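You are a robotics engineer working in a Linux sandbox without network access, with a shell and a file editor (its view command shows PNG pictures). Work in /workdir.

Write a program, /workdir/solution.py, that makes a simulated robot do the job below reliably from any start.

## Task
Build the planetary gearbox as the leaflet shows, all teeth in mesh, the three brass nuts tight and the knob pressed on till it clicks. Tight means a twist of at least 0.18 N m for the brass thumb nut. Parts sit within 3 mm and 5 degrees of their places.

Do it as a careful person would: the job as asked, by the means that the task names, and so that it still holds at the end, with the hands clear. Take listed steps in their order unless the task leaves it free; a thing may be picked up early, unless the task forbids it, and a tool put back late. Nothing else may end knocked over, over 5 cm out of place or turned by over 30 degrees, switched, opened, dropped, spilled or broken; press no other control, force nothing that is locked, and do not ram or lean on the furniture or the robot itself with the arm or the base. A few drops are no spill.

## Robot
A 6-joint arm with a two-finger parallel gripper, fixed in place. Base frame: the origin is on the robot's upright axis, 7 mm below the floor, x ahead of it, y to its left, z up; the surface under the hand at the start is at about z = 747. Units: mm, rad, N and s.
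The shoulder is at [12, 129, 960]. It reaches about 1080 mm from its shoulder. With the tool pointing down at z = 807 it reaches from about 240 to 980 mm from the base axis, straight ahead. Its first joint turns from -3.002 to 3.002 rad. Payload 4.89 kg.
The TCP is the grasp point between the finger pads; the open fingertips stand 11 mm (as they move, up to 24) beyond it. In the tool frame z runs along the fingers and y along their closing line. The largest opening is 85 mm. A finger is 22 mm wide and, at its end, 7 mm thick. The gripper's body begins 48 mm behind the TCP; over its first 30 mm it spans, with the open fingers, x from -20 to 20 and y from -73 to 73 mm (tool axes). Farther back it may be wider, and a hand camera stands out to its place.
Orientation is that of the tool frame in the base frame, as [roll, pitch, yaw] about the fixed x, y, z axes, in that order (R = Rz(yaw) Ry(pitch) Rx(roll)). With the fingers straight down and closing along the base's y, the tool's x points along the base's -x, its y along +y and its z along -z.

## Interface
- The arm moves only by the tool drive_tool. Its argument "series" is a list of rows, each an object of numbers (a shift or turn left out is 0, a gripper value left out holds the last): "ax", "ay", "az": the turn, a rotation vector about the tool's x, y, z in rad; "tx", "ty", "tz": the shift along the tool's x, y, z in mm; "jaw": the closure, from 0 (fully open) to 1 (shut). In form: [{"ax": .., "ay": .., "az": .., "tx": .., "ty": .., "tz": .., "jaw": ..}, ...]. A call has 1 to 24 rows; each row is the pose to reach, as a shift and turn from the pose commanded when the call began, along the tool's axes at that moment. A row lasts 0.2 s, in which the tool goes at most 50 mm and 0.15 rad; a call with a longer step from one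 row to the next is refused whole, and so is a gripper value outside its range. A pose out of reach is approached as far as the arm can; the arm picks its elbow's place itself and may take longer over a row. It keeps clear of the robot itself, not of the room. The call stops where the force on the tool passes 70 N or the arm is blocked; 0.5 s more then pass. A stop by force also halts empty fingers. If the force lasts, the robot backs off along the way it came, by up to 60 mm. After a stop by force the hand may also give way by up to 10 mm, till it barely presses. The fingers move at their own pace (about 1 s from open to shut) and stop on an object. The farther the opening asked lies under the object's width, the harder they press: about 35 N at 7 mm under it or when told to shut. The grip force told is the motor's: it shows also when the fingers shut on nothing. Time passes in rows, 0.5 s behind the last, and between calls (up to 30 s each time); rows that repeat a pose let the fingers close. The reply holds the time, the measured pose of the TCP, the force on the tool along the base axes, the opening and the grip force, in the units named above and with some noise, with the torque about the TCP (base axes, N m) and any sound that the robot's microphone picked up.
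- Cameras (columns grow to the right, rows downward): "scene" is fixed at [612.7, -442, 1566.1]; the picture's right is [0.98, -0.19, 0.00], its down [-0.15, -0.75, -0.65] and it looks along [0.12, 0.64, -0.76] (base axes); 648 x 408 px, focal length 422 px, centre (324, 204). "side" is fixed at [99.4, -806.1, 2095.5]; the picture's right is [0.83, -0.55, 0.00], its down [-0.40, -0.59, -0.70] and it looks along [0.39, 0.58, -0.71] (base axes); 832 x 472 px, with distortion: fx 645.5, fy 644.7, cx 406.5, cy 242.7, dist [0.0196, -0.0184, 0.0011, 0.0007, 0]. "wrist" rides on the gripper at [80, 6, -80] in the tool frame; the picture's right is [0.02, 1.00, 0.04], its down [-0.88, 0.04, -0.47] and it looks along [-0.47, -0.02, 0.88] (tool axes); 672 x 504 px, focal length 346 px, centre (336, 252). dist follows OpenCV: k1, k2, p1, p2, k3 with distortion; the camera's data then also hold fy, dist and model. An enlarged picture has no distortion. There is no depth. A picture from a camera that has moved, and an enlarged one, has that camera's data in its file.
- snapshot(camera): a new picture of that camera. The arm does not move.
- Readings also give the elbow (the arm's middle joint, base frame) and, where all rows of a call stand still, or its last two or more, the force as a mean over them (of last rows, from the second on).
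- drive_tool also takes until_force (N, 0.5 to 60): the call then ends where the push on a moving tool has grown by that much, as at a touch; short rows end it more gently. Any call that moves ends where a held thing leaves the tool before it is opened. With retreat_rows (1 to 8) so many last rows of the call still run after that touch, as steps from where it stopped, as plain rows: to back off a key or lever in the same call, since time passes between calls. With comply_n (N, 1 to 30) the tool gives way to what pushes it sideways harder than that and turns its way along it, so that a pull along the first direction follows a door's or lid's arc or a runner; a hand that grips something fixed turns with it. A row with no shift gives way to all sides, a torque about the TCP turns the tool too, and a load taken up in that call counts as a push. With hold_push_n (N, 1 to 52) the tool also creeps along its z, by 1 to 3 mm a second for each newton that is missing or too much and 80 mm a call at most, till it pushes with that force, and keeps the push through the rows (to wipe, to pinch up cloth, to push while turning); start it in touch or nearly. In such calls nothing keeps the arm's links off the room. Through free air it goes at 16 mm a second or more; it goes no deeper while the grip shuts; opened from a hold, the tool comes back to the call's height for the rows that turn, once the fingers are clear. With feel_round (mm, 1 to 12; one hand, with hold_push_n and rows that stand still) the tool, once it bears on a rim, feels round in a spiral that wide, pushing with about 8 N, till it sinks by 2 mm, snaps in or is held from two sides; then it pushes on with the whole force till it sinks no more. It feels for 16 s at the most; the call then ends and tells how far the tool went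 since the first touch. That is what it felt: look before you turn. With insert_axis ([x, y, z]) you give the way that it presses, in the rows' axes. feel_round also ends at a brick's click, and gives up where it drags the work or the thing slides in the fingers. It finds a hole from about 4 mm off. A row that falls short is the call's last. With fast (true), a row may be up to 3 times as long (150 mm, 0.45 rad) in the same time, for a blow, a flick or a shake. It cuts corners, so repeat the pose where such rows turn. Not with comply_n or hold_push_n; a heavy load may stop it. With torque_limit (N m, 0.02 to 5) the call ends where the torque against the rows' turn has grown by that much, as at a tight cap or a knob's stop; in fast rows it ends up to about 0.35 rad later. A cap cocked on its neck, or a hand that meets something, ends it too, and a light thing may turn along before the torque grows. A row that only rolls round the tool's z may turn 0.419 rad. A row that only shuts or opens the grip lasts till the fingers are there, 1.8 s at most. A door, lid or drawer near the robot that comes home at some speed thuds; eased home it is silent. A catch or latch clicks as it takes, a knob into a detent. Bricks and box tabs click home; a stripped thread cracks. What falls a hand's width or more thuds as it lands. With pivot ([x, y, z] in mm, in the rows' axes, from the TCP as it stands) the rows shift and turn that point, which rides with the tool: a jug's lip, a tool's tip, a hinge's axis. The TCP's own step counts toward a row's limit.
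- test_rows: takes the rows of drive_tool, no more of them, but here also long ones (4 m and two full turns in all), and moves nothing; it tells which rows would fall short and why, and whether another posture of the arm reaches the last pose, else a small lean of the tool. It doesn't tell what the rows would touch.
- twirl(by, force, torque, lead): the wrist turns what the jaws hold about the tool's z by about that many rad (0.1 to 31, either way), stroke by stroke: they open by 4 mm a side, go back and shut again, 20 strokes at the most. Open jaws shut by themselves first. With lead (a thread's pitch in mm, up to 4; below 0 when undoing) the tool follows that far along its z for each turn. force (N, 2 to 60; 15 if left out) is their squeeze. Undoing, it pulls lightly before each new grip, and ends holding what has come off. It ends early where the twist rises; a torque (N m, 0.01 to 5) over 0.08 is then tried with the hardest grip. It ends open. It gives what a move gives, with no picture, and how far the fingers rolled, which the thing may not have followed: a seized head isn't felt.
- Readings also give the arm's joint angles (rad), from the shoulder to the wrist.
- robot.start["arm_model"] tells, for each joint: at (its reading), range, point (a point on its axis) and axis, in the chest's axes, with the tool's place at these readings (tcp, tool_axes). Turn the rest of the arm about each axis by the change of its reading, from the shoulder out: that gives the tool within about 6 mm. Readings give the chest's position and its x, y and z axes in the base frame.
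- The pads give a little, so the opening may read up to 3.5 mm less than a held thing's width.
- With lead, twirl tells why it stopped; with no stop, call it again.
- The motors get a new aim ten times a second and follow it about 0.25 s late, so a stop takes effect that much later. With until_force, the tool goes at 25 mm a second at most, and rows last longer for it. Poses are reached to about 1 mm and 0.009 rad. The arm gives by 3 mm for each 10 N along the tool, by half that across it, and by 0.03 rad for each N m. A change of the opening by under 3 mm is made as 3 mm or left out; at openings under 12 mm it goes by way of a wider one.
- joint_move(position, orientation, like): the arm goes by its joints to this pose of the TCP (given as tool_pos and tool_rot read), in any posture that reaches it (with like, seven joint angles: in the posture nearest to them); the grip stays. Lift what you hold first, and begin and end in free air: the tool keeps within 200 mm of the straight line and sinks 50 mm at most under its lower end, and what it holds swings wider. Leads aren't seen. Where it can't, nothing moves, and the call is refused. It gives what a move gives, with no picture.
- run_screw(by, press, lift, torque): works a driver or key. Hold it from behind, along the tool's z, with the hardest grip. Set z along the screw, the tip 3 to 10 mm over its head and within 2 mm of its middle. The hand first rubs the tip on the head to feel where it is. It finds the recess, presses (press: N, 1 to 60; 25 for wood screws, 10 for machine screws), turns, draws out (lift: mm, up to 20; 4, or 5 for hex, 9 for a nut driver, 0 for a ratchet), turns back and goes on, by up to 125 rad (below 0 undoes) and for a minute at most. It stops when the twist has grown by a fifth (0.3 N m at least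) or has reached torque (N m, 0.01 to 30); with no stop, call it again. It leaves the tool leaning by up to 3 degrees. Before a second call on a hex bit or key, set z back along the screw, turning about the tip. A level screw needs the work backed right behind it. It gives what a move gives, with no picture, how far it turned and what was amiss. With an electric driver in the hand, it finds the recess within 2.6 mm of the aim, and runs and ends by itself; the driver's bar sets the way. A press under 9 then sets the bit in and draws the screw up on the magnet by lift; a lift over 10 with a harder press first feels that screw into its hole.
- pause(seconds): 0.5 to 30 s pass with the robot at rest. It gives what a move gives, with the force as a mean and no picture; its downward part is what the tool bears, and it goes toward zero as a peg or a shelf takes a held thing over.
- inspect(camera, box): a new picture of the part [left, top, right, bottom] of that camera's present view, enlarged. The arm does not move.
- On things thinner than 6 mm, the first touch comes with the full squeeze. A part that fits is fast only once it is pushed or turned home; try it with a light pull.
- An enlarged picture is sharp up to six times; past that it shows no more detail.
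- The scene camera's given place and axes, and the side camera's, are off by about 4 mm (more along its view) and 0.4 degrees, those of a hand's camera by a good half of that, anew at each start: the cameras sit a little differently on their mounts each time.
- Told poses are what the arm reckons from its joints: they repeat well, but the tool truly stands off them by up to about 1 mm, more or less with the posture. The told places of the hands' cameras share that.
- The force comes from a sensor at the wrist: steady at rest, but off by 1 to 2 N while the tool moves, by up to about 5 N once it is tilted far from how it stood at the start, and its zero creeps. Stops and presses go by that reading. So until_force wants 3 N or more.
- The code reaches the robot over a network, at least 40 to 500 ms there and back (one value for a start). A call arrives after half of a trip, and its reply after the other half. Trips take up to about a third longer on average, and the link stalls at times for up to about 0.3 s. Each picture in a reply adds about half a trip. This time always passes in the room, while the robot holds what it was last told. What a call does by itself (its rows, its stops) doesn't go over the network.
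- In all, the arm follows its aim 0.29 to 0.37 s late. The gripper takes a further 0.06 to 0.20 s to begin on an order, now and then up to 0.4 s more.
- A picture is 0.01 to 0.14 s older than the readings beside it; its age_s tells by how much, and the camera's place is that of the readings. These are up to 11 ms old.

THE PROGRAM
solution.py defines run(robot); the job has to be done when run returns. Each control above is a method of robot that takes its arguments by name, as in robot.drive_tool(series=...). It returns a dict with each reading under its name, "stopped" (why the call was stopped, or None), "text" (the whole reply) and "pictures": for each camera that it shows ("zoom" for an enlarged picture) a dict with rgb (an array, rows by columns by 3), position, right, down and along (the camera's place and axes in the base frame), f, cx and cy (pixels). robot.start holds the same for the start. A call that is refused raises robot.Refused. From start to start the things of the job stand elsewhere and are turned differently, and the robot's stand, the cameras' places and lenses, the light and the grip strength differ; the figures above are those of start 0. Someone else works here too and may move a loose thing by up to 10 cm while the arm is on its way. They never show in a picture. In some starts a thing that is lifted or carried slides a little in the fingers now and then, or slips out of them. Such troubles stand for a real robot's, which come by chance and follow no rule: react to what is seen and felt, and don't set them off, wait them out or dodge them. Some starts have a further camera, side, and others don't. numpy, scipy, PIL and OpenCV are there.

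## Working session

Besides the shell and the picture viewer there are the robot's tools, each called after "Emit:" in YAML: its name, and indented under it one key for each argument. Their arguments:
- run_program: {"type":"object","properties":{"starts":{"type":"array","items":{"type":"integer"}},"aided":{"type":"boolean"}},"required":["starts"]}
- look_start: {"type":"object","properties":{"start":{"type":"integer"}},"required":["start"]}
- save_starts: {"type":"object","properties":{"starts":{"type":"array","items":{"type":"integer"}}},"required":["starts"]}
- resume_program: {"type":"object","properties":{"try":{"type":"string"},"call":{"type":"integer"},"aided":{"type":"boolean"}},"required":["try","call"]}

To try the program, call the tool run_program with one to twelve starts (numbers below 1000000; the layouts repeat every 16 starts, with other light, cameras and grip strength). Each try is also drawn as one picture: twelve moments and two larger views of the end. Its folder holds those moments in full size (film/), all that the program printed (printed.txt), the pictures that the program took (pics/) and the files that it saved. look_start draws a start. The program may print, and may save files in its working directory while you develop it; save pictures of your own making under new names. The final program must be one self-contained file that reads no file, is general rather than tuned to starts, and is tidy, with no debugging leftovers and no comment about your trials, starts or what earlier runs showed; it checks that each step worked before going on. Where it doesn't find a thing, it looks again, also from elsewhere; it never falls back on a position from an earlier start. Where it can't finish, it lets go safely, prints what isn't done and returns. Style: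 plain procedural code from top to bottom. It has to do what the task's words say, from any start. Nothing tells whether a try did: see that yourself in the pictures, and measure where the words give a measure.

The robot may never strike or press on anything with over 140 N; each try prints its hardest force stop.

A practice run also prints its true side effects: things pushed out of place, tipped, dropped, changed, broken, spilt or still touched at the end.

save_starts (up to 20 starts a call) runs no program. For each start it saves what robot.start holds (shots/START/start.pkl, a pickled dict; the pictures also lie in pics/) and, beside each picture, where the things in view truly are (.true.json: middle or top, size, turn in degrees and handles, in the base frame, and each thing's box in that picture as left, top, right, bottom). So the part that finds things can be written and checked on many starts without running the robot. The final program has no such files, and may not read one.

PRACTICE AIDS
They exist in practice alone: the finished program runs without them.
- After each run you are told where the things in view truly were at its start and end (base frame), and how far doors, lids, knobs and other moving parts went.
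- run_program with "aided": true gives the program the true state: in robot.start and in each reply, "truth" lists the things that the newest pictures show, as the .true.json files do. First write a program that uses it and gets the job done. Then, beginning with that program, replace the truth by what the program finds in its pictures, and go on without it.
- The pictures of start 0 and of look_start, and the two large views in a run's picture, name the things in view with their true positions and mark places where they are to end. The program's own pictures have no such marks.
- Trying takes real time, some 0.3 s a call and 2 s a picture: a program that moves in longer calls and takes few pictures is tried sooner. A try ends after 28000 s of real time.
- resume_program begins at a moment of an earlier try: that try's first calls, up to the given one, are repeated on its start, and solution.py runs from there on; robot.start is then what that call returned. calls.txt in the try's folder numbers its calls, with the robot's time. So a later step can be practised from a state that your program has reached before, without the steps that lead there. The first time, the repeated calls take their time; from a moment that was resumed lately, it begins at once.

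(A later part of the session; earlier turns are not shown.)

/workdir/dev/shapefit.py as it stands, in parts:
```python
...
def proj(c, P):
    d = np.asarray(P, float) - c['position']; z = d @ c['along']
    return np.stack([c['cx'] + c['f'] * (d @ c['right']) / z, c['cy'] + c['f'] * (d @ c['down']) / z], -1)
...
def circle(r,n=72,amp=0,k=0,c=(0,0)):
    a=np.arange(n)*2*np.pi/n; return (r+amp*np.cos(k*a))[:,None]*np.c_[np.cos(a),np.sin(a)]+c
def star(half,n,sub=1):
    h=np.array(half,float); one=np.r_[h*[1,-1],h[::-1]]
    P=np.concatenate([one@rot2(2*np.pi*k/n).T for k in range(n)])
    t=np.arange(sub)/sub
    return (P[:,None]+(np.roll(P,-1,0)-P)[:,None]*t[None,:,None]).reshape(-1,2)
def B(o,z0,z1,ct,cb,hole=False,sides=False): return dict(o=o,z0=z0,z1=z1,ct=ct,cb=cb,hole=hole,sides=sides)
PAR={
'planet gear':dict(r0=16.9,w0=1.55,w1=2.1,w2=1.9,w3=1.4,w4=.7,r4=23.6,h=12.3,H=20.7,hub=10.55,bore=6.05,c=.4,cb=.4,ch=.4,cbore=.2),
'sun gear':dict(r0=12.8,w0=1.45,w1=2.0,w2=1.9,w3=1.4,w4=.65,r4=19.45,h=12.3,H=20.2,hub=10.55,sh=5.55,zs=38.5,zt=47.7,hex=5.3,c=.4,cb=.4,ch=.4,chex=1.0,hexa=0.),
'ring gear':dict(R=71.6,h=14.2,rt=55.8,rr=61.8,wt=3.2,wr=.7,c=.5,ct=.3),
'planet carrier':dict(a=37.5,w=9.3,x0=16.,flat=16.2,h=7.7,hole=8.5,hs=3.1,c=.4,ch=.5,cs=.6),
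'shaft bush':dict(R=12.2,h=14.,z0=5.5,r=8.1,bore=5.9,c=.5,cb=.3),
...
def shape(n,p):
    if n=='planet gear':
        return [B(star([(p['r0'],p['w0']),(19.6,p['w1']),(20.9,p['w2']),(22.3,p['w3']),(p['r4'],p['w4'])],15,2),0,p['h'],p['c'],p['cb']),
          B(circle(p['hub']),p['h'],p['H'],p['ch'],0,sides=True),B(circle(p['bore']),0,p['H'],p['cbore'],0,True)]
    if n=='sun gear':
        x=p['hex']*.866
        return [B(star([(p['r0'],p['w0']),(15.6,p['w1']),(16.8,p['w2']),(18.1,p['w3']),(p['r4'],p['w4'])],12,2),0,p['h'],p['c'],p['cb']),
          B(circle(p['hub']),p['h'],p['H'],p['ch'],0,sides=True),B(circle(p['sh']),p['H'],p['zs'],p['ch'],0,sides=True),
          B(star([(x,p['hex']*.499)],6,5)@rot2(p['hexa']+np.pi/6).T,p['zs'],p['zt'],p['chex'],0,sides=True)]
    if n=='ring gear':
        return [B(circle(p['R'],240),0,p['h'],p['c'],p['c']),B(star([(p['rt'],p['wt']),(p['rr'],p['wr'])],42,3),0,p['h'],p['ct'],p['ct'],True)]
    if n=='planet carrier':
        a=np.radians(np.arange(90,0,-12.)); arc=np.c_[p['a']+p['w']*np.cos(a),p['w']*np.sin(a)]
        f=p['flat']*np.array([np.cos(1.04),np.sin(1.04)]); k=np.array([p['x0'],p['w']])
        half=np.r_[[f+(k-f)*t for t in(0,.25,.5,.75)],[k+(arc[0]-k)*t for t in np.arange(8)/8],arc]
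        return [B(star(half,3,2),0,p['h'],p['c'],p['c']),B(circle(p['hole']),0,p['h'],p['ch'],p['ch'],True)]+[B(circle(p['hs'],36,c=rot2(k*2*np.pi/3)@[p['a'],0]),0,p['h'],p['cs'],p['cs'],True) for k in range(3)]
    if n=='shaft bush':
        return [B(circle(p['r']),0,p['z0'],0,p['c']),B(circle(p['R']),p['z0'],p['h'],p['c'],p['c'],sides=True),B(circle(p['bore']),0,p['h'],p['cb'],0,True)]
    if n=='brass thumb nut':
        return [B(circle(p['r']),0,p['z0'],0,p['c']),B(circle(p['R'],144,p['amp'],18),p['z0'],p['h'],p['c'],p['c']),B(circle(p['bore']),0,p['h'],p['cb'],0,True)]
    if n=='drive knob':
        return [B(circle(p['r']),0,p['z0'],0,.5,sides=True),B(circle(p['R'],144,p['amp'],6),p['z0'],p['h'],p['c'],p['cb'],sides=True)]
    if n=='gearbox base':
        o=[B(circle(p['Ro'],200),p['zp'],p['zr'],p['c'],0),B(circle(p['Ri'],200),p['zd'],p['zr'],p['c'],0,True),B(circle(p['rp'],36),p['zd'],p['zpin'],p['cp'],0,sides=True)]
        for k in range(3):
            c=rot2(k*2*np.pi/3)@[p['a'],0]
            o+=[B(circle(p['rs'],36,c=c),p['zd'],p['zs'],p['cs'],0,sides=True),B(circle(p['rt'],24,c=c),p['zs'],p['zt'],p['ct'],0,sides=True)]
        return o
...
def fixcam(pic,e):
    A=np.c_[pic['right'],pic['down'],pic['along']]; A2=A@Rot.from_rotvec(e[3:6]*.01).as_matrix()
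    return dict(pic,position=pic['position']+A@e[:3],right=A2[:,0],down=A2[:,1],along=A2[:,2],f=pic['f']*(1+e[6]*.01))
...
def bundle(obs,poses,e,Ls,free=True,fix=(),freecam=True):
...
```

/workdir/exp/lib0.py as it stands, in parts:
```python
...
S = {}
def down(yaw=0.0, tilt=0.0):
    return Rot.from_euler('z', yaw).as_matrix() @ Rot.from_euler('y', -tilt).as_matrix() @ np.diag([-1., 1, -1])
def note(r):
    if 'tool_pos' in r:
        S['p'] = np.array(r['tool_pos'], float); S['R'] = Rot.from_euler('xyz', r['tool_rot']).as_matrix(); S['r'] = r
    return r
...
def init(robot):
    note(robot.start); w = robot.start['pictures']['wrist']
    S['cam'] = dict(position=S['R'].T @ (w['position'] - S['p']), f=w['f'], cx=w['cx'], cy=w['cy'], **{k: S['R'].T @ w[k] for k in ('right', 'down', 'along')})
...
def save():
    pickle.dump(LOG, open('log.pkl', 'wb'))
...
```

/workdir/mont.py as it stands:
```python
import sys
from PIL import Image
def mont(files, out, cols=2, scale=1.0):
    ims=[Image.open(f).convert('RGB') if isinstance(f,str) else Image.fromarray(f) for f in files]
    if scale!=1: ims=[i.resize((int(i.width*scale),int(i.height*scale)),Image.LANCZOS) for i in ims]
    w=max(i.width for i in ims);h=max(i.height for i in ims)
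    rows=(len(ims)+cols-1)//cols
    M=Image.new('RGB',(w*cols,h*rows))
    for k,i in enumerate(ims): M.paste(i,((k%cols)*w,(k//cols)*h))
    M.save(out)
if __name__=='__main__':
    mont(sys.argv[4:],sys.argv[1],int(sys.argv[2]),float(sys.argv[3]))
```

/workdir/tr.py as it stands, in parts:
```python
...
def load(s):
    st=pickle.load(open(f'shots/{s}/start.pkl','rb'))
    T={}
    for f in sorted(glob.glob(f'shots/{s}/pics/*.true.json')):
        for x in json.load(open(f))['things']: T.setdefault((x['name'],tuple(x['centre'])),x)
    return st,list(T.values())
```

Emit:
run_program:
  starts: [0]

```text
start 0: the program ran to its end; ended at 129 s after 114 calls; force stops 0; side effects: none; picture: runs/005_start0/film.png
truly, at the start (base frame, mm): gearbox base middle [782.0, 184.0, 775.0], turned -166.0 degrees; ring gear middle [716.0, 368.0, 754.0], turned -80.0 degrees; sun gear middle [867.0, -109.0, 771.0], turned 48.0 degrees; planet gear middle [900.0, 482.0, 757.0], turned 95.0 degrees; planet gear middle [601.0, 541.0, 757.0], turned 101.0 degrees; planet gear middle [778.0, 510.0, 757.0], turned 169.0 degrees; planet carrier middle [900.0, 30.0, 751.0], turned 165.0 degrees; shaft bush middle [718.0, -134.0, 754.0], turned 102.0 degrees; brass thumb nut middle [775.0, 581.0, 754.0], turned 39.0 degrees; brass thumb nut middle [663.0, 91.0, 754.0], turned -145.0 degrees; brass thumb nut middle [867.0, -184.0, 754.0], turned 35.0 degrees; drive knob middle [707.0, 0.0, 760.0], turned 141.0 degrees
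truly, at the end (base frame, mm): gearbox base middle [782.0, 184.0, 775.0], turned -166.0 degrees; ring gear middle [716.0, 368.0, 754.0], turned -80.0 degrees; sun gear middle [867.0, -109.0, 771.0], turned 48.0 degrees; planet gear middle [900.0, 482.0, 757.0], turned 95.0 degrees; planet gear middle [601.0, 541.0, 757.0], turned 101.0 degrees; planet gear middle [778.0, 510.0, 757.0], turned 169.0 degrees; planet carrier middle [900.0, 30.0, 751.0], turned 165.0 degrees; shaft bush middle [718.0, -134.0, 754.0], turned 102.0 degrees; brass thumb nut middle [775.0, 581.0, 754.0], turned 39.0 degrees; brass thumb nut middle [663.0, 91.0, 754.0], turned -145.0 degrees; brass thumb nut middle [867.0, -184.0, 754.0], turned 35.0 degrees; drive knob middle [707.0, 0.0, 760.0], turned 141.0 degrees; leaflet middle [1104.0, 213.0, 872.0], turned -77.0 degrees
9, 0.04, 0.0] 36.4 0.1 
op 87.5 [  0.6  -0.4 -22.9] [-0.  1.  2.] [-0.3, 0.1, -0.5] [0.01, -0.04, 0.0] 24.5 0.0 
    88.8 [  0.6  -0.4 -22.9] [-0.  1.  2.] [-0.3, -0.2, -0.5] [0.04, -0.04, 0.0] 24.5 0.1 
  touch 91.7 [  0.7  -0.4 -29. ] [-0.  1.  2.] [-0.2, 0.2, -0.5] [-0.02, -0.04, 0.01] 24.5 0.1 stopped in row 9: the force on the tool changed by as much as was asked; the commanded pose now lies on the row's line, as far along as the tool got
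    92.8 [  0.8  -0.4 -29. ] [-0.  1.  2.] [-0.2, 0.0, -0.4] [0.0, -0.03, 0.01] 24.5 0.1 
time: 91.7
tool_pos: [600.7, 229.6, 771.0]
tool_rot: [3.142, -0.001, -3.14]
contact_force: [-0.2, 0.2, -0.5]
moment: [-0.02, -0.04, 0.01]
opening: 24.5
grip_force: 0.1
joint angles: [0.171, 0.564, 0.0, 1.902, 2.466, 1.571, 0.169]
elbow: [282.9, 46.1, 1318.9]
joints allow a turn about the tool's z of: [2.793, -3.142]
chest position: [-0.0, -0.1, 960.0]
chest axes: [[1.0, 0.0, 0.0], [0.0, 1.0, 0.0], [0.0, 0.0, 1.0]]
stopped in row 9: the force on the tool changed by as much as was asked; the commanded pose now lies on the row's line, as far along as the tool got
  push 93.9 [  0.7  -0.4 -29. ] [-0. -0.  2.] [-0.4, 0.1, 2.1] [-0.01, 0.01, 0.01] 24.5 0.0 
  push 94.9 [  0.7  -0.4 -29. ] [-0. -0.  2.] [-1.4, 0.0, 4.5] [-0.02, -0.02, 0.01] 24.5 0.1 
  push 96.0 [  0.7  -0.4 -29.1] [-0. -0.  2.] [-2.3, -0.2, 7.0] [-0.03, -0.02, 0.0] 24.5 0.4 
  push 96.9 [  0.7  -0.4 -29.1] [-0. -0.  2.] [-2.8, -0.4, 9.4] [0.0, 0.0, 0.0] 24.5 0.2 
op 98.5 [  0.    0.7 -27. ] [-0. -0.  2.] [0.0, 0.3, 0.0] [-0.01, 0.0, 0.02] 11.9 0.0 
    99.8 [  0.    0.7 -27. ] [-0. -0.  2.] [0.0, 0.1, 0.2] [0.01, 0.01, 0.02] 11.9 0.0 
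  touch 101.6 [ -0.3   0.4 -29. ] [-0. -0.  2.] [-0.2, 0.2, 0.1] [-0.01, -0.03, 0.01] 11.9 0.1 stopped in row 4: the force on the tool changed by as much as was asked; the commanded pose now lies on the row's line, as far along as the tool got
    102.8 [ -0.3   0.4 -29. ] [-0. -0.  2.] [-0.2, 0.3, 0.5] [-0.03, -0.01, 0.01] 11.9 0.1 
op 104.4 [ -0.5   0.3 -22.6] [-1.  0. -7.] [0.0, -0.1, -0.3] [0.03, -0.01, 0.0] 0.0 27.8 
    105.6 [ -0.5   0.3 -22.6] [-1.  0. -7.] [-0.1, -0.4, -0.3] [0.07, -0.02, 0.01] 0.0 28.1 
  touch 108.5 [ -0.3   0.4 -29.2] [-1.  0. -7.] [0.0, 0.1, 0.9] [-0.01, -0.02, 0.02] 0.0 28.4 stopped in row 9: the force on the tool changed by as much as was asked; the commanded pose now lies on the row's line, as far along as the tool got
    109.7 [ -0.2   0.4 -29.2] [-1.  0. -7.] [0.1, 0.1, 0.7] [0.0, 0.0, 0.02] 0.0 28.0
```

```bash
cd /workdir; head -47 runs/005_start0/printed.txt | awk -F'] \\[' '{print $1"] ["$2"]"}' | tr -s ' ' | paste - - - ; grep touch runs/005_start0/printed.txt | cut -c1-100; python3 - <<'EOF'
import pickle
from mont import mont
L=pickle.load(open('runs/005_start0/log.pkl','rb'))
mont([L[i]['rgb'] for i in (2,4,13,15,16,17)],'tmp/a.png',3,.7)
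EOF
```

```text
pause 3.1 [ 0.3 0. -0.2] [-1. -2. 2.]	pause 4.3 [ 0.2 0. -0.3] [-1. -2. 2.]	pause 5.5 [ 0.2 0. -0.3] [-1. -2. 2.]
null 6.5 [ 0.2 0. -0.3] [-1. -2. 2.]	null 7.5 [ 0.2 0. -0.3] [-1. -2. 2.]	tx0.2 8.5 [ 0.2 0. -0.3] [-1. -2. 2.]
tx0.2 9.5 [-0.9 0.1 -0.1] [-1. -2. 2.]	tx0.2 10.5 [-0.8 0.1 -0.1] [-1. -2. 2.]	tx0.2 11.5 [-0.8 0.1 -0.1] [-1. -2. 2.]
tx0.2 12.5 [-0.8 0.1 -0.1] [-1. -2. 2.]	tx-0.2 13.5 [-0.8 0.1 -0.1] [-1. -2. 2.]	tx-0.2 14.5 [-0.8 0.1 -0.1] [-1. -2. 2.]
tx-0.2 15.5 [-0.8 0.1 -0.1] [-1. -2. 2.]	tx-0.2 16.6 [-0.8 0.1 -0.1] [-1. -2. 2.]	tx-0.2 17.6 [ 0.4 -0.2 -0.2] [-1. -2. 2.]
ty0.2 18.6 [ 0.4 -0.2 -0.3] [-1. -2. 2.]	ty0.2 19.5 [ 0.4 -0.2 -0.3] [-1. -2. 2.]	ty0.2 20.5 [0.5 0.9 0. ] [-1. -2. 2.]
ty0.2 21.6 [ 0.5 0.9 -0.1] [-1. -2. 2.]	ty0.2 22.6 [ 0.5 0.9 -0.1] [-1. -2. 2.]	ty-0.2 23.6 [0.5 0.9 0. ] [-1. -2. 2.]
ty-0.2 24.6 [ 0.5 0.9 -0.1] [-1. -2. 2.]	ty-0.2 25.7 [ 0.5 0.9 -0.1] [-1. -2. 2.]	ty-0.2 26.7 [ 0.3 0.1 -0.1] [-1. -2. 2.]
ty-0.2 27.7 [0.3 0.1 0. ] [-1. -2. 2.]	tz0.2 28.7 [0.3 0.1 0. ] [-1. -2. 2.]	tz0.2 29.7 [0.3 0.1 0. ] [-1. -2. 2.]
tz0.2 30.7 [0.3 0.1 0. ] [-1. -2. 2.]	tz0.2 31.7 [ 0.3 0. -1.2] [-1. -2. 2.]	tz0.2 32.7 [ 0.3 0. -1.2] [-1. -2. 2.]
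tz-0.2 33.8 [ 0.3 0. -1.2] [-1. -2. 2.]	tz-0.2 34.8 [ 0.3 0. -1.2] [-1. -2. 2.]	tz-0.2 35.8 [ 0.5 0. -0.3] [-1. -2. 2.]
tz-0.2 36.8 [ 0.5 0. -0.3] [-1. -2. 2.]	tz-0.2 37.8 [ 0.5 0. -0.3] [-1. -2. 2.]	ax0.003 38.8 [ 0.5 0. -0.3] [-1. -2. 2.]
ax0.003 39.8 [ 0.6 -0.1 -0.3] [-9. -0. 2.]	ax0.003 40.8 [ 0.6 0.1 -0.3] [-9. -0. 2.]	ax-0.003 41.8 [ 0.6 0.1 -0.3] [-9. -0. 2.]
ax-0.003 42.8 [ 0.5 0.1 -0.3] [ 1. -2. 2.]	ax-0.003 43.8 [ 0.6 0. -0.3] [ 1. -2. 2.]	az0.003 44.8 [ 0.6 0. -0.3] [ 1. -2. 2.]
az0.003 45.8 [ 0.6 0. -0.2] [ 0. -2. -7.]	az0.003 46.8 [ 0.6 0. -0.3] [ 0. -2. -7.]	az-0.003 47.8 [ 0.6 0. -0.3] [ 0. -2. -7.]
az-0.003 48.8 [ 0.6 0. -0.2] [ 0. -2. -7.]	az-0.003 49.8 [ 0.6 0. -0.2] [-0. -2. 2.]	
  touch 62.4 [  0.1  -0.2 -42.3] [-0. -2.  2.] [-0.3, -0.6, 0.4] [0.08, -0.05, 0.02] 85.0 0.2 stoppe
  touch 70.5 [ -0.4  -0.1 -35.5] [-0.  2. -7.] [-0.4, 0.4, 0.3] [-0.06, -0.05, 0.0] 65.1 0.0 stopped
  touch 77.9 [ -0.4  -0.2 -32.3] [-0.  1.  2.] [-0.5, -0.1, 0.1] [0.03, -0.06, 0.02] 50.4 0.0 stoppe
  touch 84.7 [ -0.1   0.6 -30.2] [-0.  1.  2.] [-0.1, 0.5, 0.7] [-0.07, 0.02, 0.01] 36.4 0.0 stopped
  touch 91.7 [  0.7  -0.4 -29. ] [-0.  1.  2.] [-0.2, 0.2, -0.5] [-0.02, -0.04, 0.01] 24.5 0.1 stopp
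  touch 101.6 [ -0.3   0.4 -29. ] [-0. -0.  2.] [-0.2, 0.2, 0.1] [-0.01, -0.03, 0.01] 11.9 0.1 stopp
  touch 108.5 [ -0.3   0.4 -29.2] [-1.  0. -7.] [0.0, 0.1, 0.9] [-0.01, -0.02, 0.02] 0.0 28.4 stoppe
```

View /workdir/tmp/a.png

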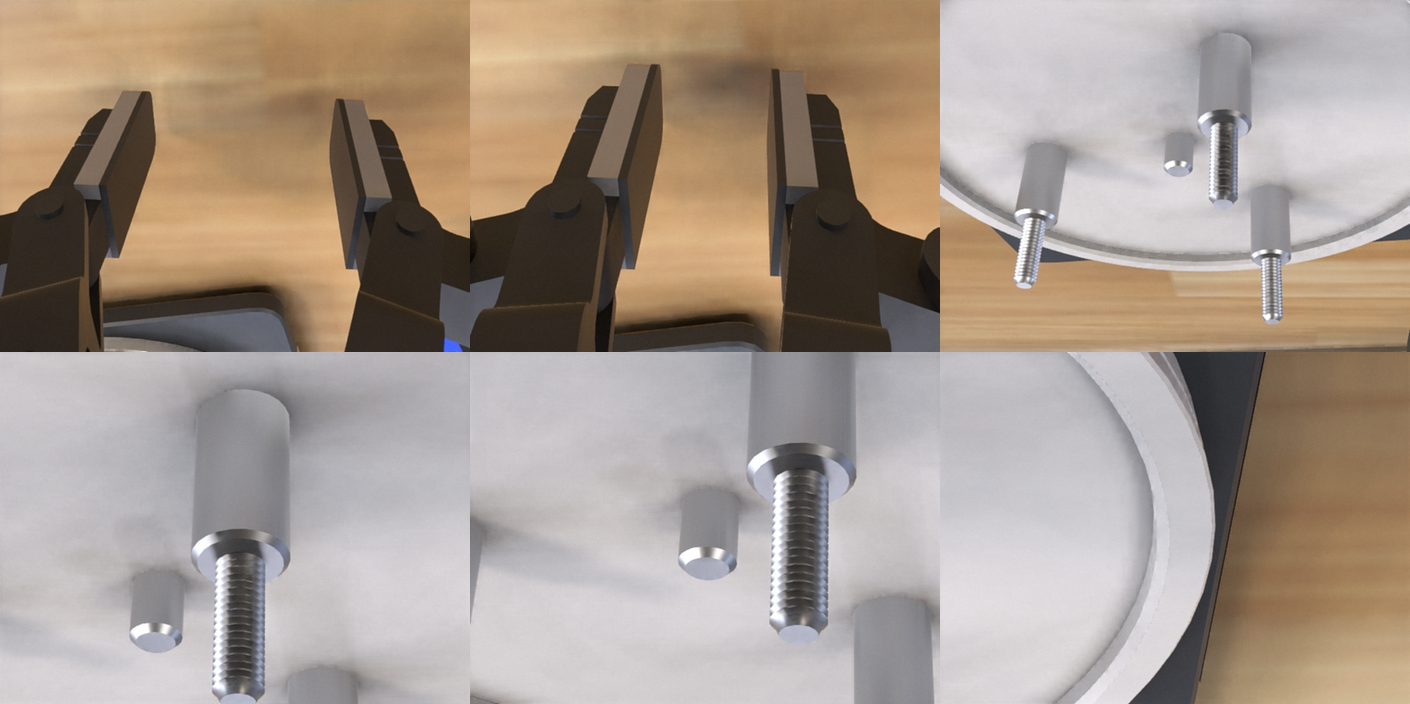

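```bash
cd /workdir; cat > exp/e3.py <<'EOF'
def run(robot):
    init(robot)
    C = dict(p=S['p'].copy(), R=S['R'].copy()); out = []
    def go(p, R, tag):
        t = C['R'].T @ (np.array(p, float) - C['p']); a = Rot.from_matrix(C['R'].T @ R).as_rotvec()
        n = int(max(1, np.ceil(np.linalg.norm(t) / 45), np.ceil(np.linalg.norm(a) / .14)))
        r = note(robot.drive_tool(series=[dict(zip(('tx', 'ty', 'tz', 'ax', 'ay', 'az'), map(float, np.r_[t, a] * k / n))) for k in range(1, n + 1)]))
        C['p'] = np.array(p, float); C['R'] = R
        out.append((tag, C['p'].copy(), R.copy(), S['p'].copy(), S['R'].copy(), r['joint angles']))
    rg = np.random.default_rng(1)
    p = np.array([700., 150, 870])
    for k in range(25): go(p + rg.uniform(-4, 4, 3), down(0), 'A')
    for k in range(25): go(p + rg.uniform(-4, 4, 3), down(.6), 'B')
    for k in range(25): go(p, Rot.from_rotvec(rg.uniform(-.04, .04, 3)).as_matrix() @ down(.6), 'C')
    for k in range(25): go(p + rg.uniform(-40, 40, 3), down(rg.uniform(-1, 1)), 'D')
    pickle.dump(out, open('log.pkl', 'wb'))
    for p, R in (([900, 482, 780], down(.5)), ([900, 482, 780], down(.5, .4))):
        t = C['R'].T @ (np.array(p, float) - C['p']); a = Rot.from_matrix(C['R'].T @ R).as_rotvec()
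        r = robot.test_rows(series=[dict(zip(('tx', 'ty', 'tz', 'ax', 'ay', 'az'), map(float, np.r_[t, a])))]); print(r)
EOF
cat exp/lib0.py exp/e3.py > solution.py
```

```text
(no output)
```

Emit:
run_program:
  starts: [0]

```text
start 0: the program ran to its end; ended at 127 s after 102 calls; force stops 0; side effects: none; picture: runs/006_start0/film.png
truly, at the start (base frame, mm): gearbox base middle [782.0, 184.0, 775.0], turned -166.0 degrees; ring gear middle [716.0, 368.0, 754.0], turned -80.0 degrees; sun gear middle [867.0, -109.0, 771.0], turned 48.0 degrees; planet gear middle [900.0, 482.0, 757.0], turned 95.0 degrees; planet gear middle [601.0, 541.0, 757.0], turned 101.0 degrees; planet gear middle [778.0, 510.0, 757.0], turned 169.0 degrees; planet carrier middle [900.0, 30.0, 751.0], turned 165.0 degrees; shaft bush middle [718.0, -134.0, 754.0], turned 102.0 degrees; brass thumb nut middle [775.0, 581.0, 754.0], turned 39.0 degrees; brass thumb nut middle [663.0, 91.0, 754.0], turned -145.0 degrees; brass thumb nut middle [867.0, -184.0, 754.0], turned 35.0 degrees; drive knob middle [707.0, 0.0, 760.0], turned 141.0 degrees
truly, at the end (base frame, mm): gearbox base middle [782.0, 184.0, 775.0], turned -166.0 degrees; ring gear middle [716.0, 368.0, 754.0], turned -80.0 degrees; sun gear middle [867.0, -109.0, 771.0], turned 48.0 degrees; planet gear middle [900.0, 482.0, 757.0], turned 95.0 degrees; planet gear middle [601.0, 541.0, 757.0], turned 101.0 degrees; planet gear middle [778.0, 510.0, 757.0], turned 169.0 degrees; planet carrier middle [900.0, 30.0, 751.0], turned 165.0 degrees; shaft bush middle [718.0, -134.0, 754.0], turned 102.0 degrees; brass thumb nut middle [775.0, 581.0, 754.0], turned 39.0 degrees; brass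 thumb nut middle [663.0, 91.0, 754.0], turned -145.0 degrees; brass thumb nut middle [867.0, -184.0, 754.0], turned 35.0 degrees; drive knob middle [707.0, 0.0, 760.0], turned 141.0 degrees; leaflet middle [1104.0, 213.0, 872.0], turned -77.0 degrees
{'stopped': None, 'text': 'would fall short: row 1 (row 1: joint 3 at its end (1 is at the shoulder); short by 48.0 mm and 0.105 rad; no clear posture reaches the last pose from here; it does with the tool turned by [0.244, -0.454, 0.0] rad about the base axes)', 'would fall short': 'row 1 (row 1: joint 3 at its end (1 is at the shoulder); short by 48.0 mm and 0.105 rad; no clear posture reaches the last pose from here; it does with the tool turned by [0.244, -0.454, 0.0] rad about the base axes)', 'pictures': {}}
{'stopped': None, 'text': 'every row is in reach', 'every row is in reach': '', 'pictures': {}}
```

```bash
cd /workdir; python3 - <<'EOF'
import pickle,glob,numpy as np
from scipy.spatial.transform import Rotation as Rot
np.set_printoptions(suppress=True,linewidth=200)
O=pickle.load(open(sorted(glob.glob('runs/*/log.pkl'))[-1],'rb'))
for tag in 'ABCD':
    o=[x for x in O if x[0]==tag]
    E=np.array([x[3]-x[1] for x in o]); A=np.array([Rot.from_matrix(x[2].T@x[4]).as_rotvec() for x in o])*1000
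    print(tag,'err',E.mean(0).round(2),E.std(0).round(2),'rot',A.mean(0).round(1),A.std(0).round(1))
    for a,b in list(zip(o,o[1:]))[:7]:
        if tag in 'AB': print('   cmd',(a[4].T@(b[1]-a[1])).round(2),'got tool',(a[4].T@(b[3]-a[3])).round(1),'world',(b[3]-a[3]).round(1),b[3])
        if tag=='C': print('   ',(Rot.from_matrix(a[2].T@b[2]).as_rotvec()/.008727).round(2),(Rot.from_matrix(a[4].T@b[4]).as_rotvec()/.008727).round(2),(Rot.from_matrix(b[4]@a[4].T).as_rotvec()/.008727).round(2),b[3])
EOF
```

```text
A err [-0.18  0.1  -0.21] [0.28 0.3  0.31] rot [ 0.6 -2.  -1.6] [0.  0.6 0. ]
   cmd [-3.49 -5.12 -2.23] got tool [-3.3 -4.7 -2.7] world [ 3.3 -4.7  2.7] [703.3 148.5 869.1]
   cmd [ 0.96  0.78 -1.01] got tool [ 0.8  1.1 -1.3] world [-0.8  1.1  1.3] [702.5 149.6 870.4]
   cmd [6.4  2.76 0.08] got tool [6.1 2.  0.1] world [-6.1  2.  -0.1] [696.4 151.6 870.3]
   cmd [-2.41  0.28  1.88] got tool [-2.1  0.8  2.1] world [ 2.1  0.8 -2.1] [698.5 152.4 868.2]
   cmd [-0.98 -5.24 -0.79] got tool [-1.1 -5.  -1.2] world [ 1.1 -5.   1.2] [699.6 147.4 869.4]
   cmd [ 1.99  1.03 -2.78] got tool [ 1.8  0.4 -2.1] world [-1.8  0.4  2.1] [697.8 147.8 871.5]
   cmd [-0.62  1.78 -1.84] got tool [-0.1  2.1 -2.3] world [0.1 2.1 2.3] [697.9 149.9 873.8]
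B err [-0.26  0.18 -0.36] [0.3  0.32 0.35] rot [-0.6 -2.5 -0.7] [0.  0.9 0.6]
   cmd [-6.24 -2.25  2.08] got tool [-5.8 -2.7  2.2] world [ 6.3  1.1 -2.2] [702.6 152.8 870.8]
   cmd [4.37 1.85 3.58] got tool [4.1 2.4 3.3] world [-4.7 -0.3 -3.3] [697.9 152.5 867.5]
   cmd [-0.68 -7.3  -4.91] got tool [-0.4 -8.  -4.6] world [ 4.8 -6.4  4.6] [702.7 146.1 872.1]
   cmd [3.   5.07 4.07] got tool [3.1 6.1 3.6] world [-6.   3.3 -3.6] [696.7 149.4 868.5]
   cmd [-2.59 -3.68 -0.63] got tool [-2.1 -4.   0.1] world [ 4.  -2.1 -0.1] [700.7 147.3 868.4]
   cmd [ 4.14  3.65 -0.21] got tool [ 3.3  3.7 -0.4] world [-4.8  1.2  0.4] [695.9 148.5 868.8]
   cmd [-2.34  1.99  0.34] got tool [-2.3  2.3 -0.1] world [0.6 3.2 0.1] [696.5 151.7 868.9]
C err [-0.29  0.26 -0.4 ] [0.2  0.2  0.22] rot [ 0.  -0.3  0.6] [2.  2.5 2.7]
    [ 2.26 -1.45 -4.07] [ 2.15 -0.73 -4.36] [-1.44 -1.96  4.28] [699.9 150.3 869.9]
    [3.64 5.46 4.54] [3.63 5.08 4.31] [-5.8   2.14 -4.4 ] [699.7 150.4 869.6]
    [-4.94 -3.43 -6.78] [-5.11 -3.8  -6.41] [ 6.32 -0.2   6.45] [699.7 149.9 869.9]
    [0.05 3.38 4.18] [0.72 3.48 4.3 ] [-2.62  2.49 -4.25] [700.  150.2 869.8]
    [ 3.95 -0.58 -3.84] [ 3.59 -0.58 -4.12] [-2.58 -2.54  4.14] [699.6 150.4 869.5]
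    [-2.34  5.02  1.63] [-2.24  4.83  1.91] [-1.05  5.19 -2.  ] [699.4 150.8 869.9]
    [ 0.55 -3.44  3.47] [ 0.5  -3.21  2.98] [ 1.34 -2.97 -2.96] [699.7 150.  869.4]
D err [-0.32  0.05 -0.52] [0.26 0.24 0.31] rot [-0.8  0.9  0.5] [2.2 2.8 2.4]
```

```bash
cd /workdir; python3 - <<'EOF'
import pickle,glob,numpy as np
from scipy.spatial.transform import Rotation as Rot
np.set_printoptions(suppress=True,linewidth=200)
O=pickle.load(open(sorted(glob.glob('runs/*/log.pkl'))[-1],'rb'))
for tag in 'AB':
    o=[x for x in O if x[0]==tag]
    P=np.array([x[3] for x in o]); Pt=(P-P[0])@o[0][4]
    for nm,X in (('world',P),('tool',Pt)):
        q=np.arange(.4,1.6,.005)
        print(tag,nm,[(round(q[np.argmax(s)],3),s.max().round(2)) for s in [np.abs(np.exp(2j*np.pi*X[:,a][None]/q[:,None]).mean(1)) for a in range(3)]])
    C=np.array([x[1] for x in o]); E=(P-C); d=np.diff(C,axis=0)
    print([np.corrcoef(E[1:,a],np.sign(d[:,a]))[0,1].round(2) for a in range(3)])
    if tag=='A':
      for a in range(2):
        i=np.argsort(C[:,a]); print(C[i,a].round(1)); print(P[i,a])
EOF
```

```text
A world [(np.float64(0.545), np.float64(0.39)), (np.float64(0.4), np.float64(0.37)), (np.float64(1.235), np.float64(0.38))]
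A tool [(np.float64(0.545), np.float64(0.39)), (np.float64(0.4), np.float64(0.38)), (np.float64(1.235), np.float64(0.38))]
[np.float64(-0.47), np.float64(0.27), np.float64(0.25)]
[696.2 696.3 696.5 697.2 697.5 697.6 697.7 698.2 698.2 698.2 698.6 699.6 700.1 700.1 700.1 700.7 701.8 702.2 702.3 702.6 702.9 703.2 703.6 703.7 703.7]
[696.4 696.2 696.3 697.5 697.5 697.8 697.4 698.6 697.6 697.9 698.5 699.6 700.2 700.  699.6 700.6 701.3 701.7 701.9 702.5 702.2 702.7 703.3 703.6 703.5]
[146.1 146.7 146.9 147.1 147.2 147.3 147.5 148.1 148.1 148.5 149.3 149.4 149.9 150.1 150.2 150.9 151.1 151.1 151.8 152.  152.3 152.6 152.7 153.  153.6]
[146.1 146.5 147.2 147.4 147.2 147.6 147.6 148.3 147.8 148.5 149.6 149.6 149.9 150.4 149.9 151.5 150.7 151.1 152.1 151.6 152.4 152.8 153.3 153.5 153.2]
B world [(np.float64(0.995), np.float64(0.36)), (np.float64(0.725), np.float64(0.37)), (np.float64(0.615), np.float64(0.27))]
B tool [(np.float64(0.94), np.float64(0.28)), (np.float64(0.505), np.float64(0.49)), (np.float64(0.615), np.float64(0.27))]
[np.float64(-0.22), np.float64(0.2), np.float64(-0.45)]
```

```bash
cd /workdir; cat > dev/sf2.py <<'EOF'
import sys; sys.path.insert(0,'/workdir/dev')
from shapefit import *
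import shapefit
P0,poses,e=pickle.load(open('tmp/par.pkl','rb'))
for n in PAR: PAR[n].update(P0[n])
PAR['gearbox base'].update(zp=9.4,Ro=78.5,Ri=72.1,zd=15.,zr=19.,rs=5.65,zs=36.3,rt=2.75,zt=56.3,rp=3.77,zpin=24.4,c=.7,cs=.9,ct=.9,cp=1.1)
PAR['sun gear'].update(H=20.7,ch=.55,h=11.4,cb=.6,zt=48.1,chex=1.,hex=5.2)
PAR['planet gear'].update(c=.6,h=11.35,H=20.75)
poses[('gearbox base',0)][2]=749
L=pickle.load(open('runs/004_start0/log.pkl','rb'))+pickle.load(open('runs/005_start0/log.pkl','rb'))[7:]
obs=[((l['tag'],0),l) for l in L]
fx=[('gearbox base',k) for k in ('zt','c','cs','ct','cp')]+[('sun gear',k) for k in('ch','cb','chex')]
e,ims=bundle(obs,poses,e,(1.5,1.2,1,1,.7,.5,.4),fix=fx)
e,ims=bundle(obs,poses,e,(.4,.3,.3,.25,.25),fix=fx[:1])
for n in PAR: print(n,poses[(n,0)][:3].round(2),np.degrees(poses[(n,0)][3]).round(1),{k:round(float(v)/.942,2) for k,v in PAR[n].items()})
pickle.dump((PAR,poses,e),open('tmp/par2.pkl','wb'))
mont([ims[i] for i in (34,35,40,44)],'tmp/a.png',2)
EOF
python3 dev/sf2.py | tail -9
```

```text
L 0.25 med 0.36 e [-0.32 -0.13 -2.17 -0.01 -0.1  -0.11  0.03] shift 0.169
planet gear [600.86 540.99 746.98] 101.4 {'r0': 18.7, 'w0': 2.12, 'w1': 2.38, 'w2': 2.25, 'w3': 1.77, 'w4': 0.98, 'r4': 25.18, 'h': 12.3, 'H': 22.11, 'hub': 11.0, 'bore': 6.2, 'c': 1.0, 'cb': 0.68, 'ch': 0.61, 'cbore': 0.36}
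sun gear [ 867.24 -108.92  746.5 ] 47.9 {'r0': 14.21, 'w0': 1.99, 'w1': 2.32, 'w2': 2.24, 'w3': 1.77, 'w4': 0.94, 'r4': 20.72, 'h': 12.17, 'H': 21.07, 'hub': 11.0, 'sh': 5.94, 'zs': 40.66, 'zt': 50.99, 'hex': 5.47, 'c': 0.66, 'cb': 0.98, 'ch': 0.51, 'chex': 1.35, 'hexa': 0.0}
ring gear [716.22 368.47 747.05] -79.9 {'R': 76.06, 'h': 14.49, 'rt': 60.61, 'rr': 66.64, 'wt': 3.18, 'wr': 1.04, 'c': 0.72, 'ct': 0.51}
planet carrier [902.67  39.47 747.1 ] 254.8 {'a': 40.43, 'w': 9.91, 'x0': 18.06, 'flat': 16.95, 'h': 7.99, 'hole': 9.22, 'hs': 3.23, 'c': 0.52, 'ch': 0.89, 'cs': 0.78}
shaft bush [ 718.4  -133.77  747.44] 8.4 {'R': 13.02, 'h': 14.51, 'z0': 5.08, 'r': 9.32, 'bore': 6.24, 'c': 0.64, 'cb': 0.4}
brass thumb nut [663.12  91.31 746.73] -142.6 {'R': 12.37, 'amp': 0.41, 'h': 15.96, 'z0': 5.74, 'r': 7.18, 'bore': 3.36, 'c': 0.35, 'cb': 0.37}
drive knob [7.0728e+02 3.5000e-01 7.4668e+02] 140.8 {'R': 18.52, 'amp': 1.46, 'h': 27.11, 'z0': 13.98, 'r': 11.1, 'c': 1.58, 'cb': 0.03}
gearbox base [781.6  184.4  747.04] -75.5 {'a': 40.55, 'sq': 88.11, 'zp': 13.43, 'Ro': 83.7, 'Ri': 76.62, 'zd': 17.55, 'zr': 22.1, 'rs': 5.98, 'zs': 40.57, 'rt': 2.97, 'zt': 59.77, 'rp': 3.99, 'zpin': 28.24, 'c': 1.86, 'cs': 1.24, 'ct': 1.99, 'cp': 1.25}
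```

View /workdir/tmp/a.png

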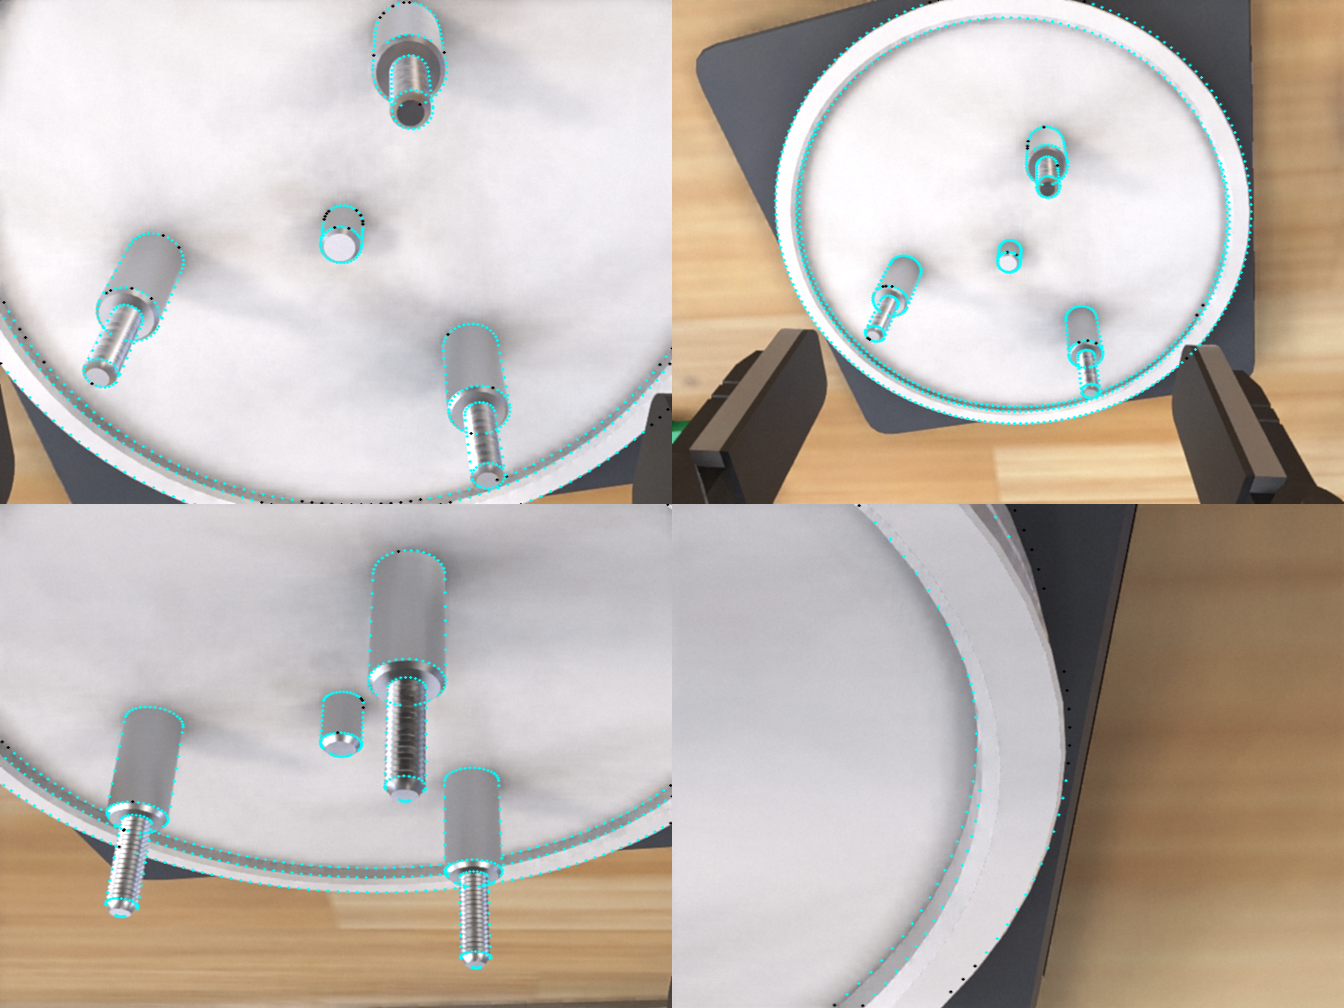

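```bash
cd /workdir; python3 - <<'EOF'
import re
s=open('dev/shapefit.py').read()
s=s.replace("o=[B(circle(p['Ro'],200),p['zp'],p['zr'],p['c'],0),B(circle(p['Ri'],200),p['zd'],p['zr'],p['c'],0,True)","a=np.radians([0,15,30,44.]);hf=np.r_[[(p['sq']-p['cr']+p['cr']*np.cos(x),p['sq']-p['cr']+p['cr']*np.sin(x)) for x in a[::-1]],[(p['sq'],y) for y in np.arange(72,0,-3.)]]\n        o=[B(star(hf,4),0,p['zq'],p['cq'],p['cq']),B(circle(p['Ro'],200),p['zp'],p['zr'],p['c'],p['c']),B(circle(p['Ri'],200),p['zd'],p['zr'],p['ci'],0,True)")
open('dev/shapefit.py','w').write(s)
s=open('dev/sf2.py').read()
s=s.replace("zp=9.4,Ro=78.5,Ri=72.1,zd=15.,zr=19.,rs=5.65,zs=36.3,rt=2.75,zt=56.3,rp=3.77,zpin=24.4,c=.7,cs=.9,ct=.9,cp=1.1","sq=82.9,cr=9.,zq=7.5,cq=.8,ci=1.4,zp=11.3,Ro=78.2,Ri=72.1,zd=16.5,zr=20.7,rs=5.65,zs=38.2,rt=2.8,zt=56.,rp=3.77,zpin=26.6,c=.6,cs=1.15,ct=1.15,cp=1.15").replace("[2]=749","[2]=747")
s=s.replace("fix=fx[:1]","fix=[('gearbox base','ct')]").replace("(34,35,40,44)","(8,13,41,44)")
open('dev/sf2.py','w').write(s)
EOF
python3 dev/sf2.py | tail -1
python3 - <<'EOF'
import sys; sys.path.insert(0,'/workdir/dev')
from shapefit import *
P0,poses,e=pickle.load(open('tmp/par2.pkl','rb'))
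L=pickle.load(open('runs/005_start0/log.pkl','rb'))
ims=[]
for i,x in ((2,11),(2,7.5),(2,17.5)):
    pic=fixcam(L[i],e); n=640; g=(np.arange(n)+.5)/n*110-55
    Y,Z=np.meshgrid(g,g[:500]); P=np.stack([0*Y+x,Y,Z],-1)@pic['tR'].T+pic['tp']
    uv=proj(pic,P).astype(np.float32)-.5; im=cv2.remap(pic['rgb'],uv[...,0],uv[...,1],cv2.INTER_LINEAR); im=(255*(im/255.)**.55).astype(np.uint8); o=im.copy()
    for k in np.arange(-55,55,5):
        u=int(round((k+55)/110*n)); col=(255,255,255) if k%25==0 else (0,0,0)
        cv2.line(o,(u,0),(u,n),col,1); cv2.line(o,(0,u),(n,u),col,1)
    ims.append(cv2.addWeighted(im,.7,o,.3,0)[:,300:])
mont(ims,'tmp/b.png',3)
from PIL import Image
Image.open('tmp/a.png').resize((1008,756)).save('tmp/a.png')
EOF
```

```text
gearbox base [781.6  184.39 746.76] -75.5 {'a': 40.67, 'sq': 88.3, 'zp': 12.5, 'Ro': 83.42, 'Ri': 76.88, 'zd': 17.91, 'zr': 21.84, 'rs': 6.0, 'zs': 40.95, 'rt': 2.97, 'zt': 59.48, 'rp': 4.0, 'zpin': 28.59, 'c': 0.2, 'cs': 1.24, 'ct': 1.22, 'cp': 1.25, 'cr': 10.83, 'zq': 11.65, 'cq': 0.88, 'ci': 1.28}
```

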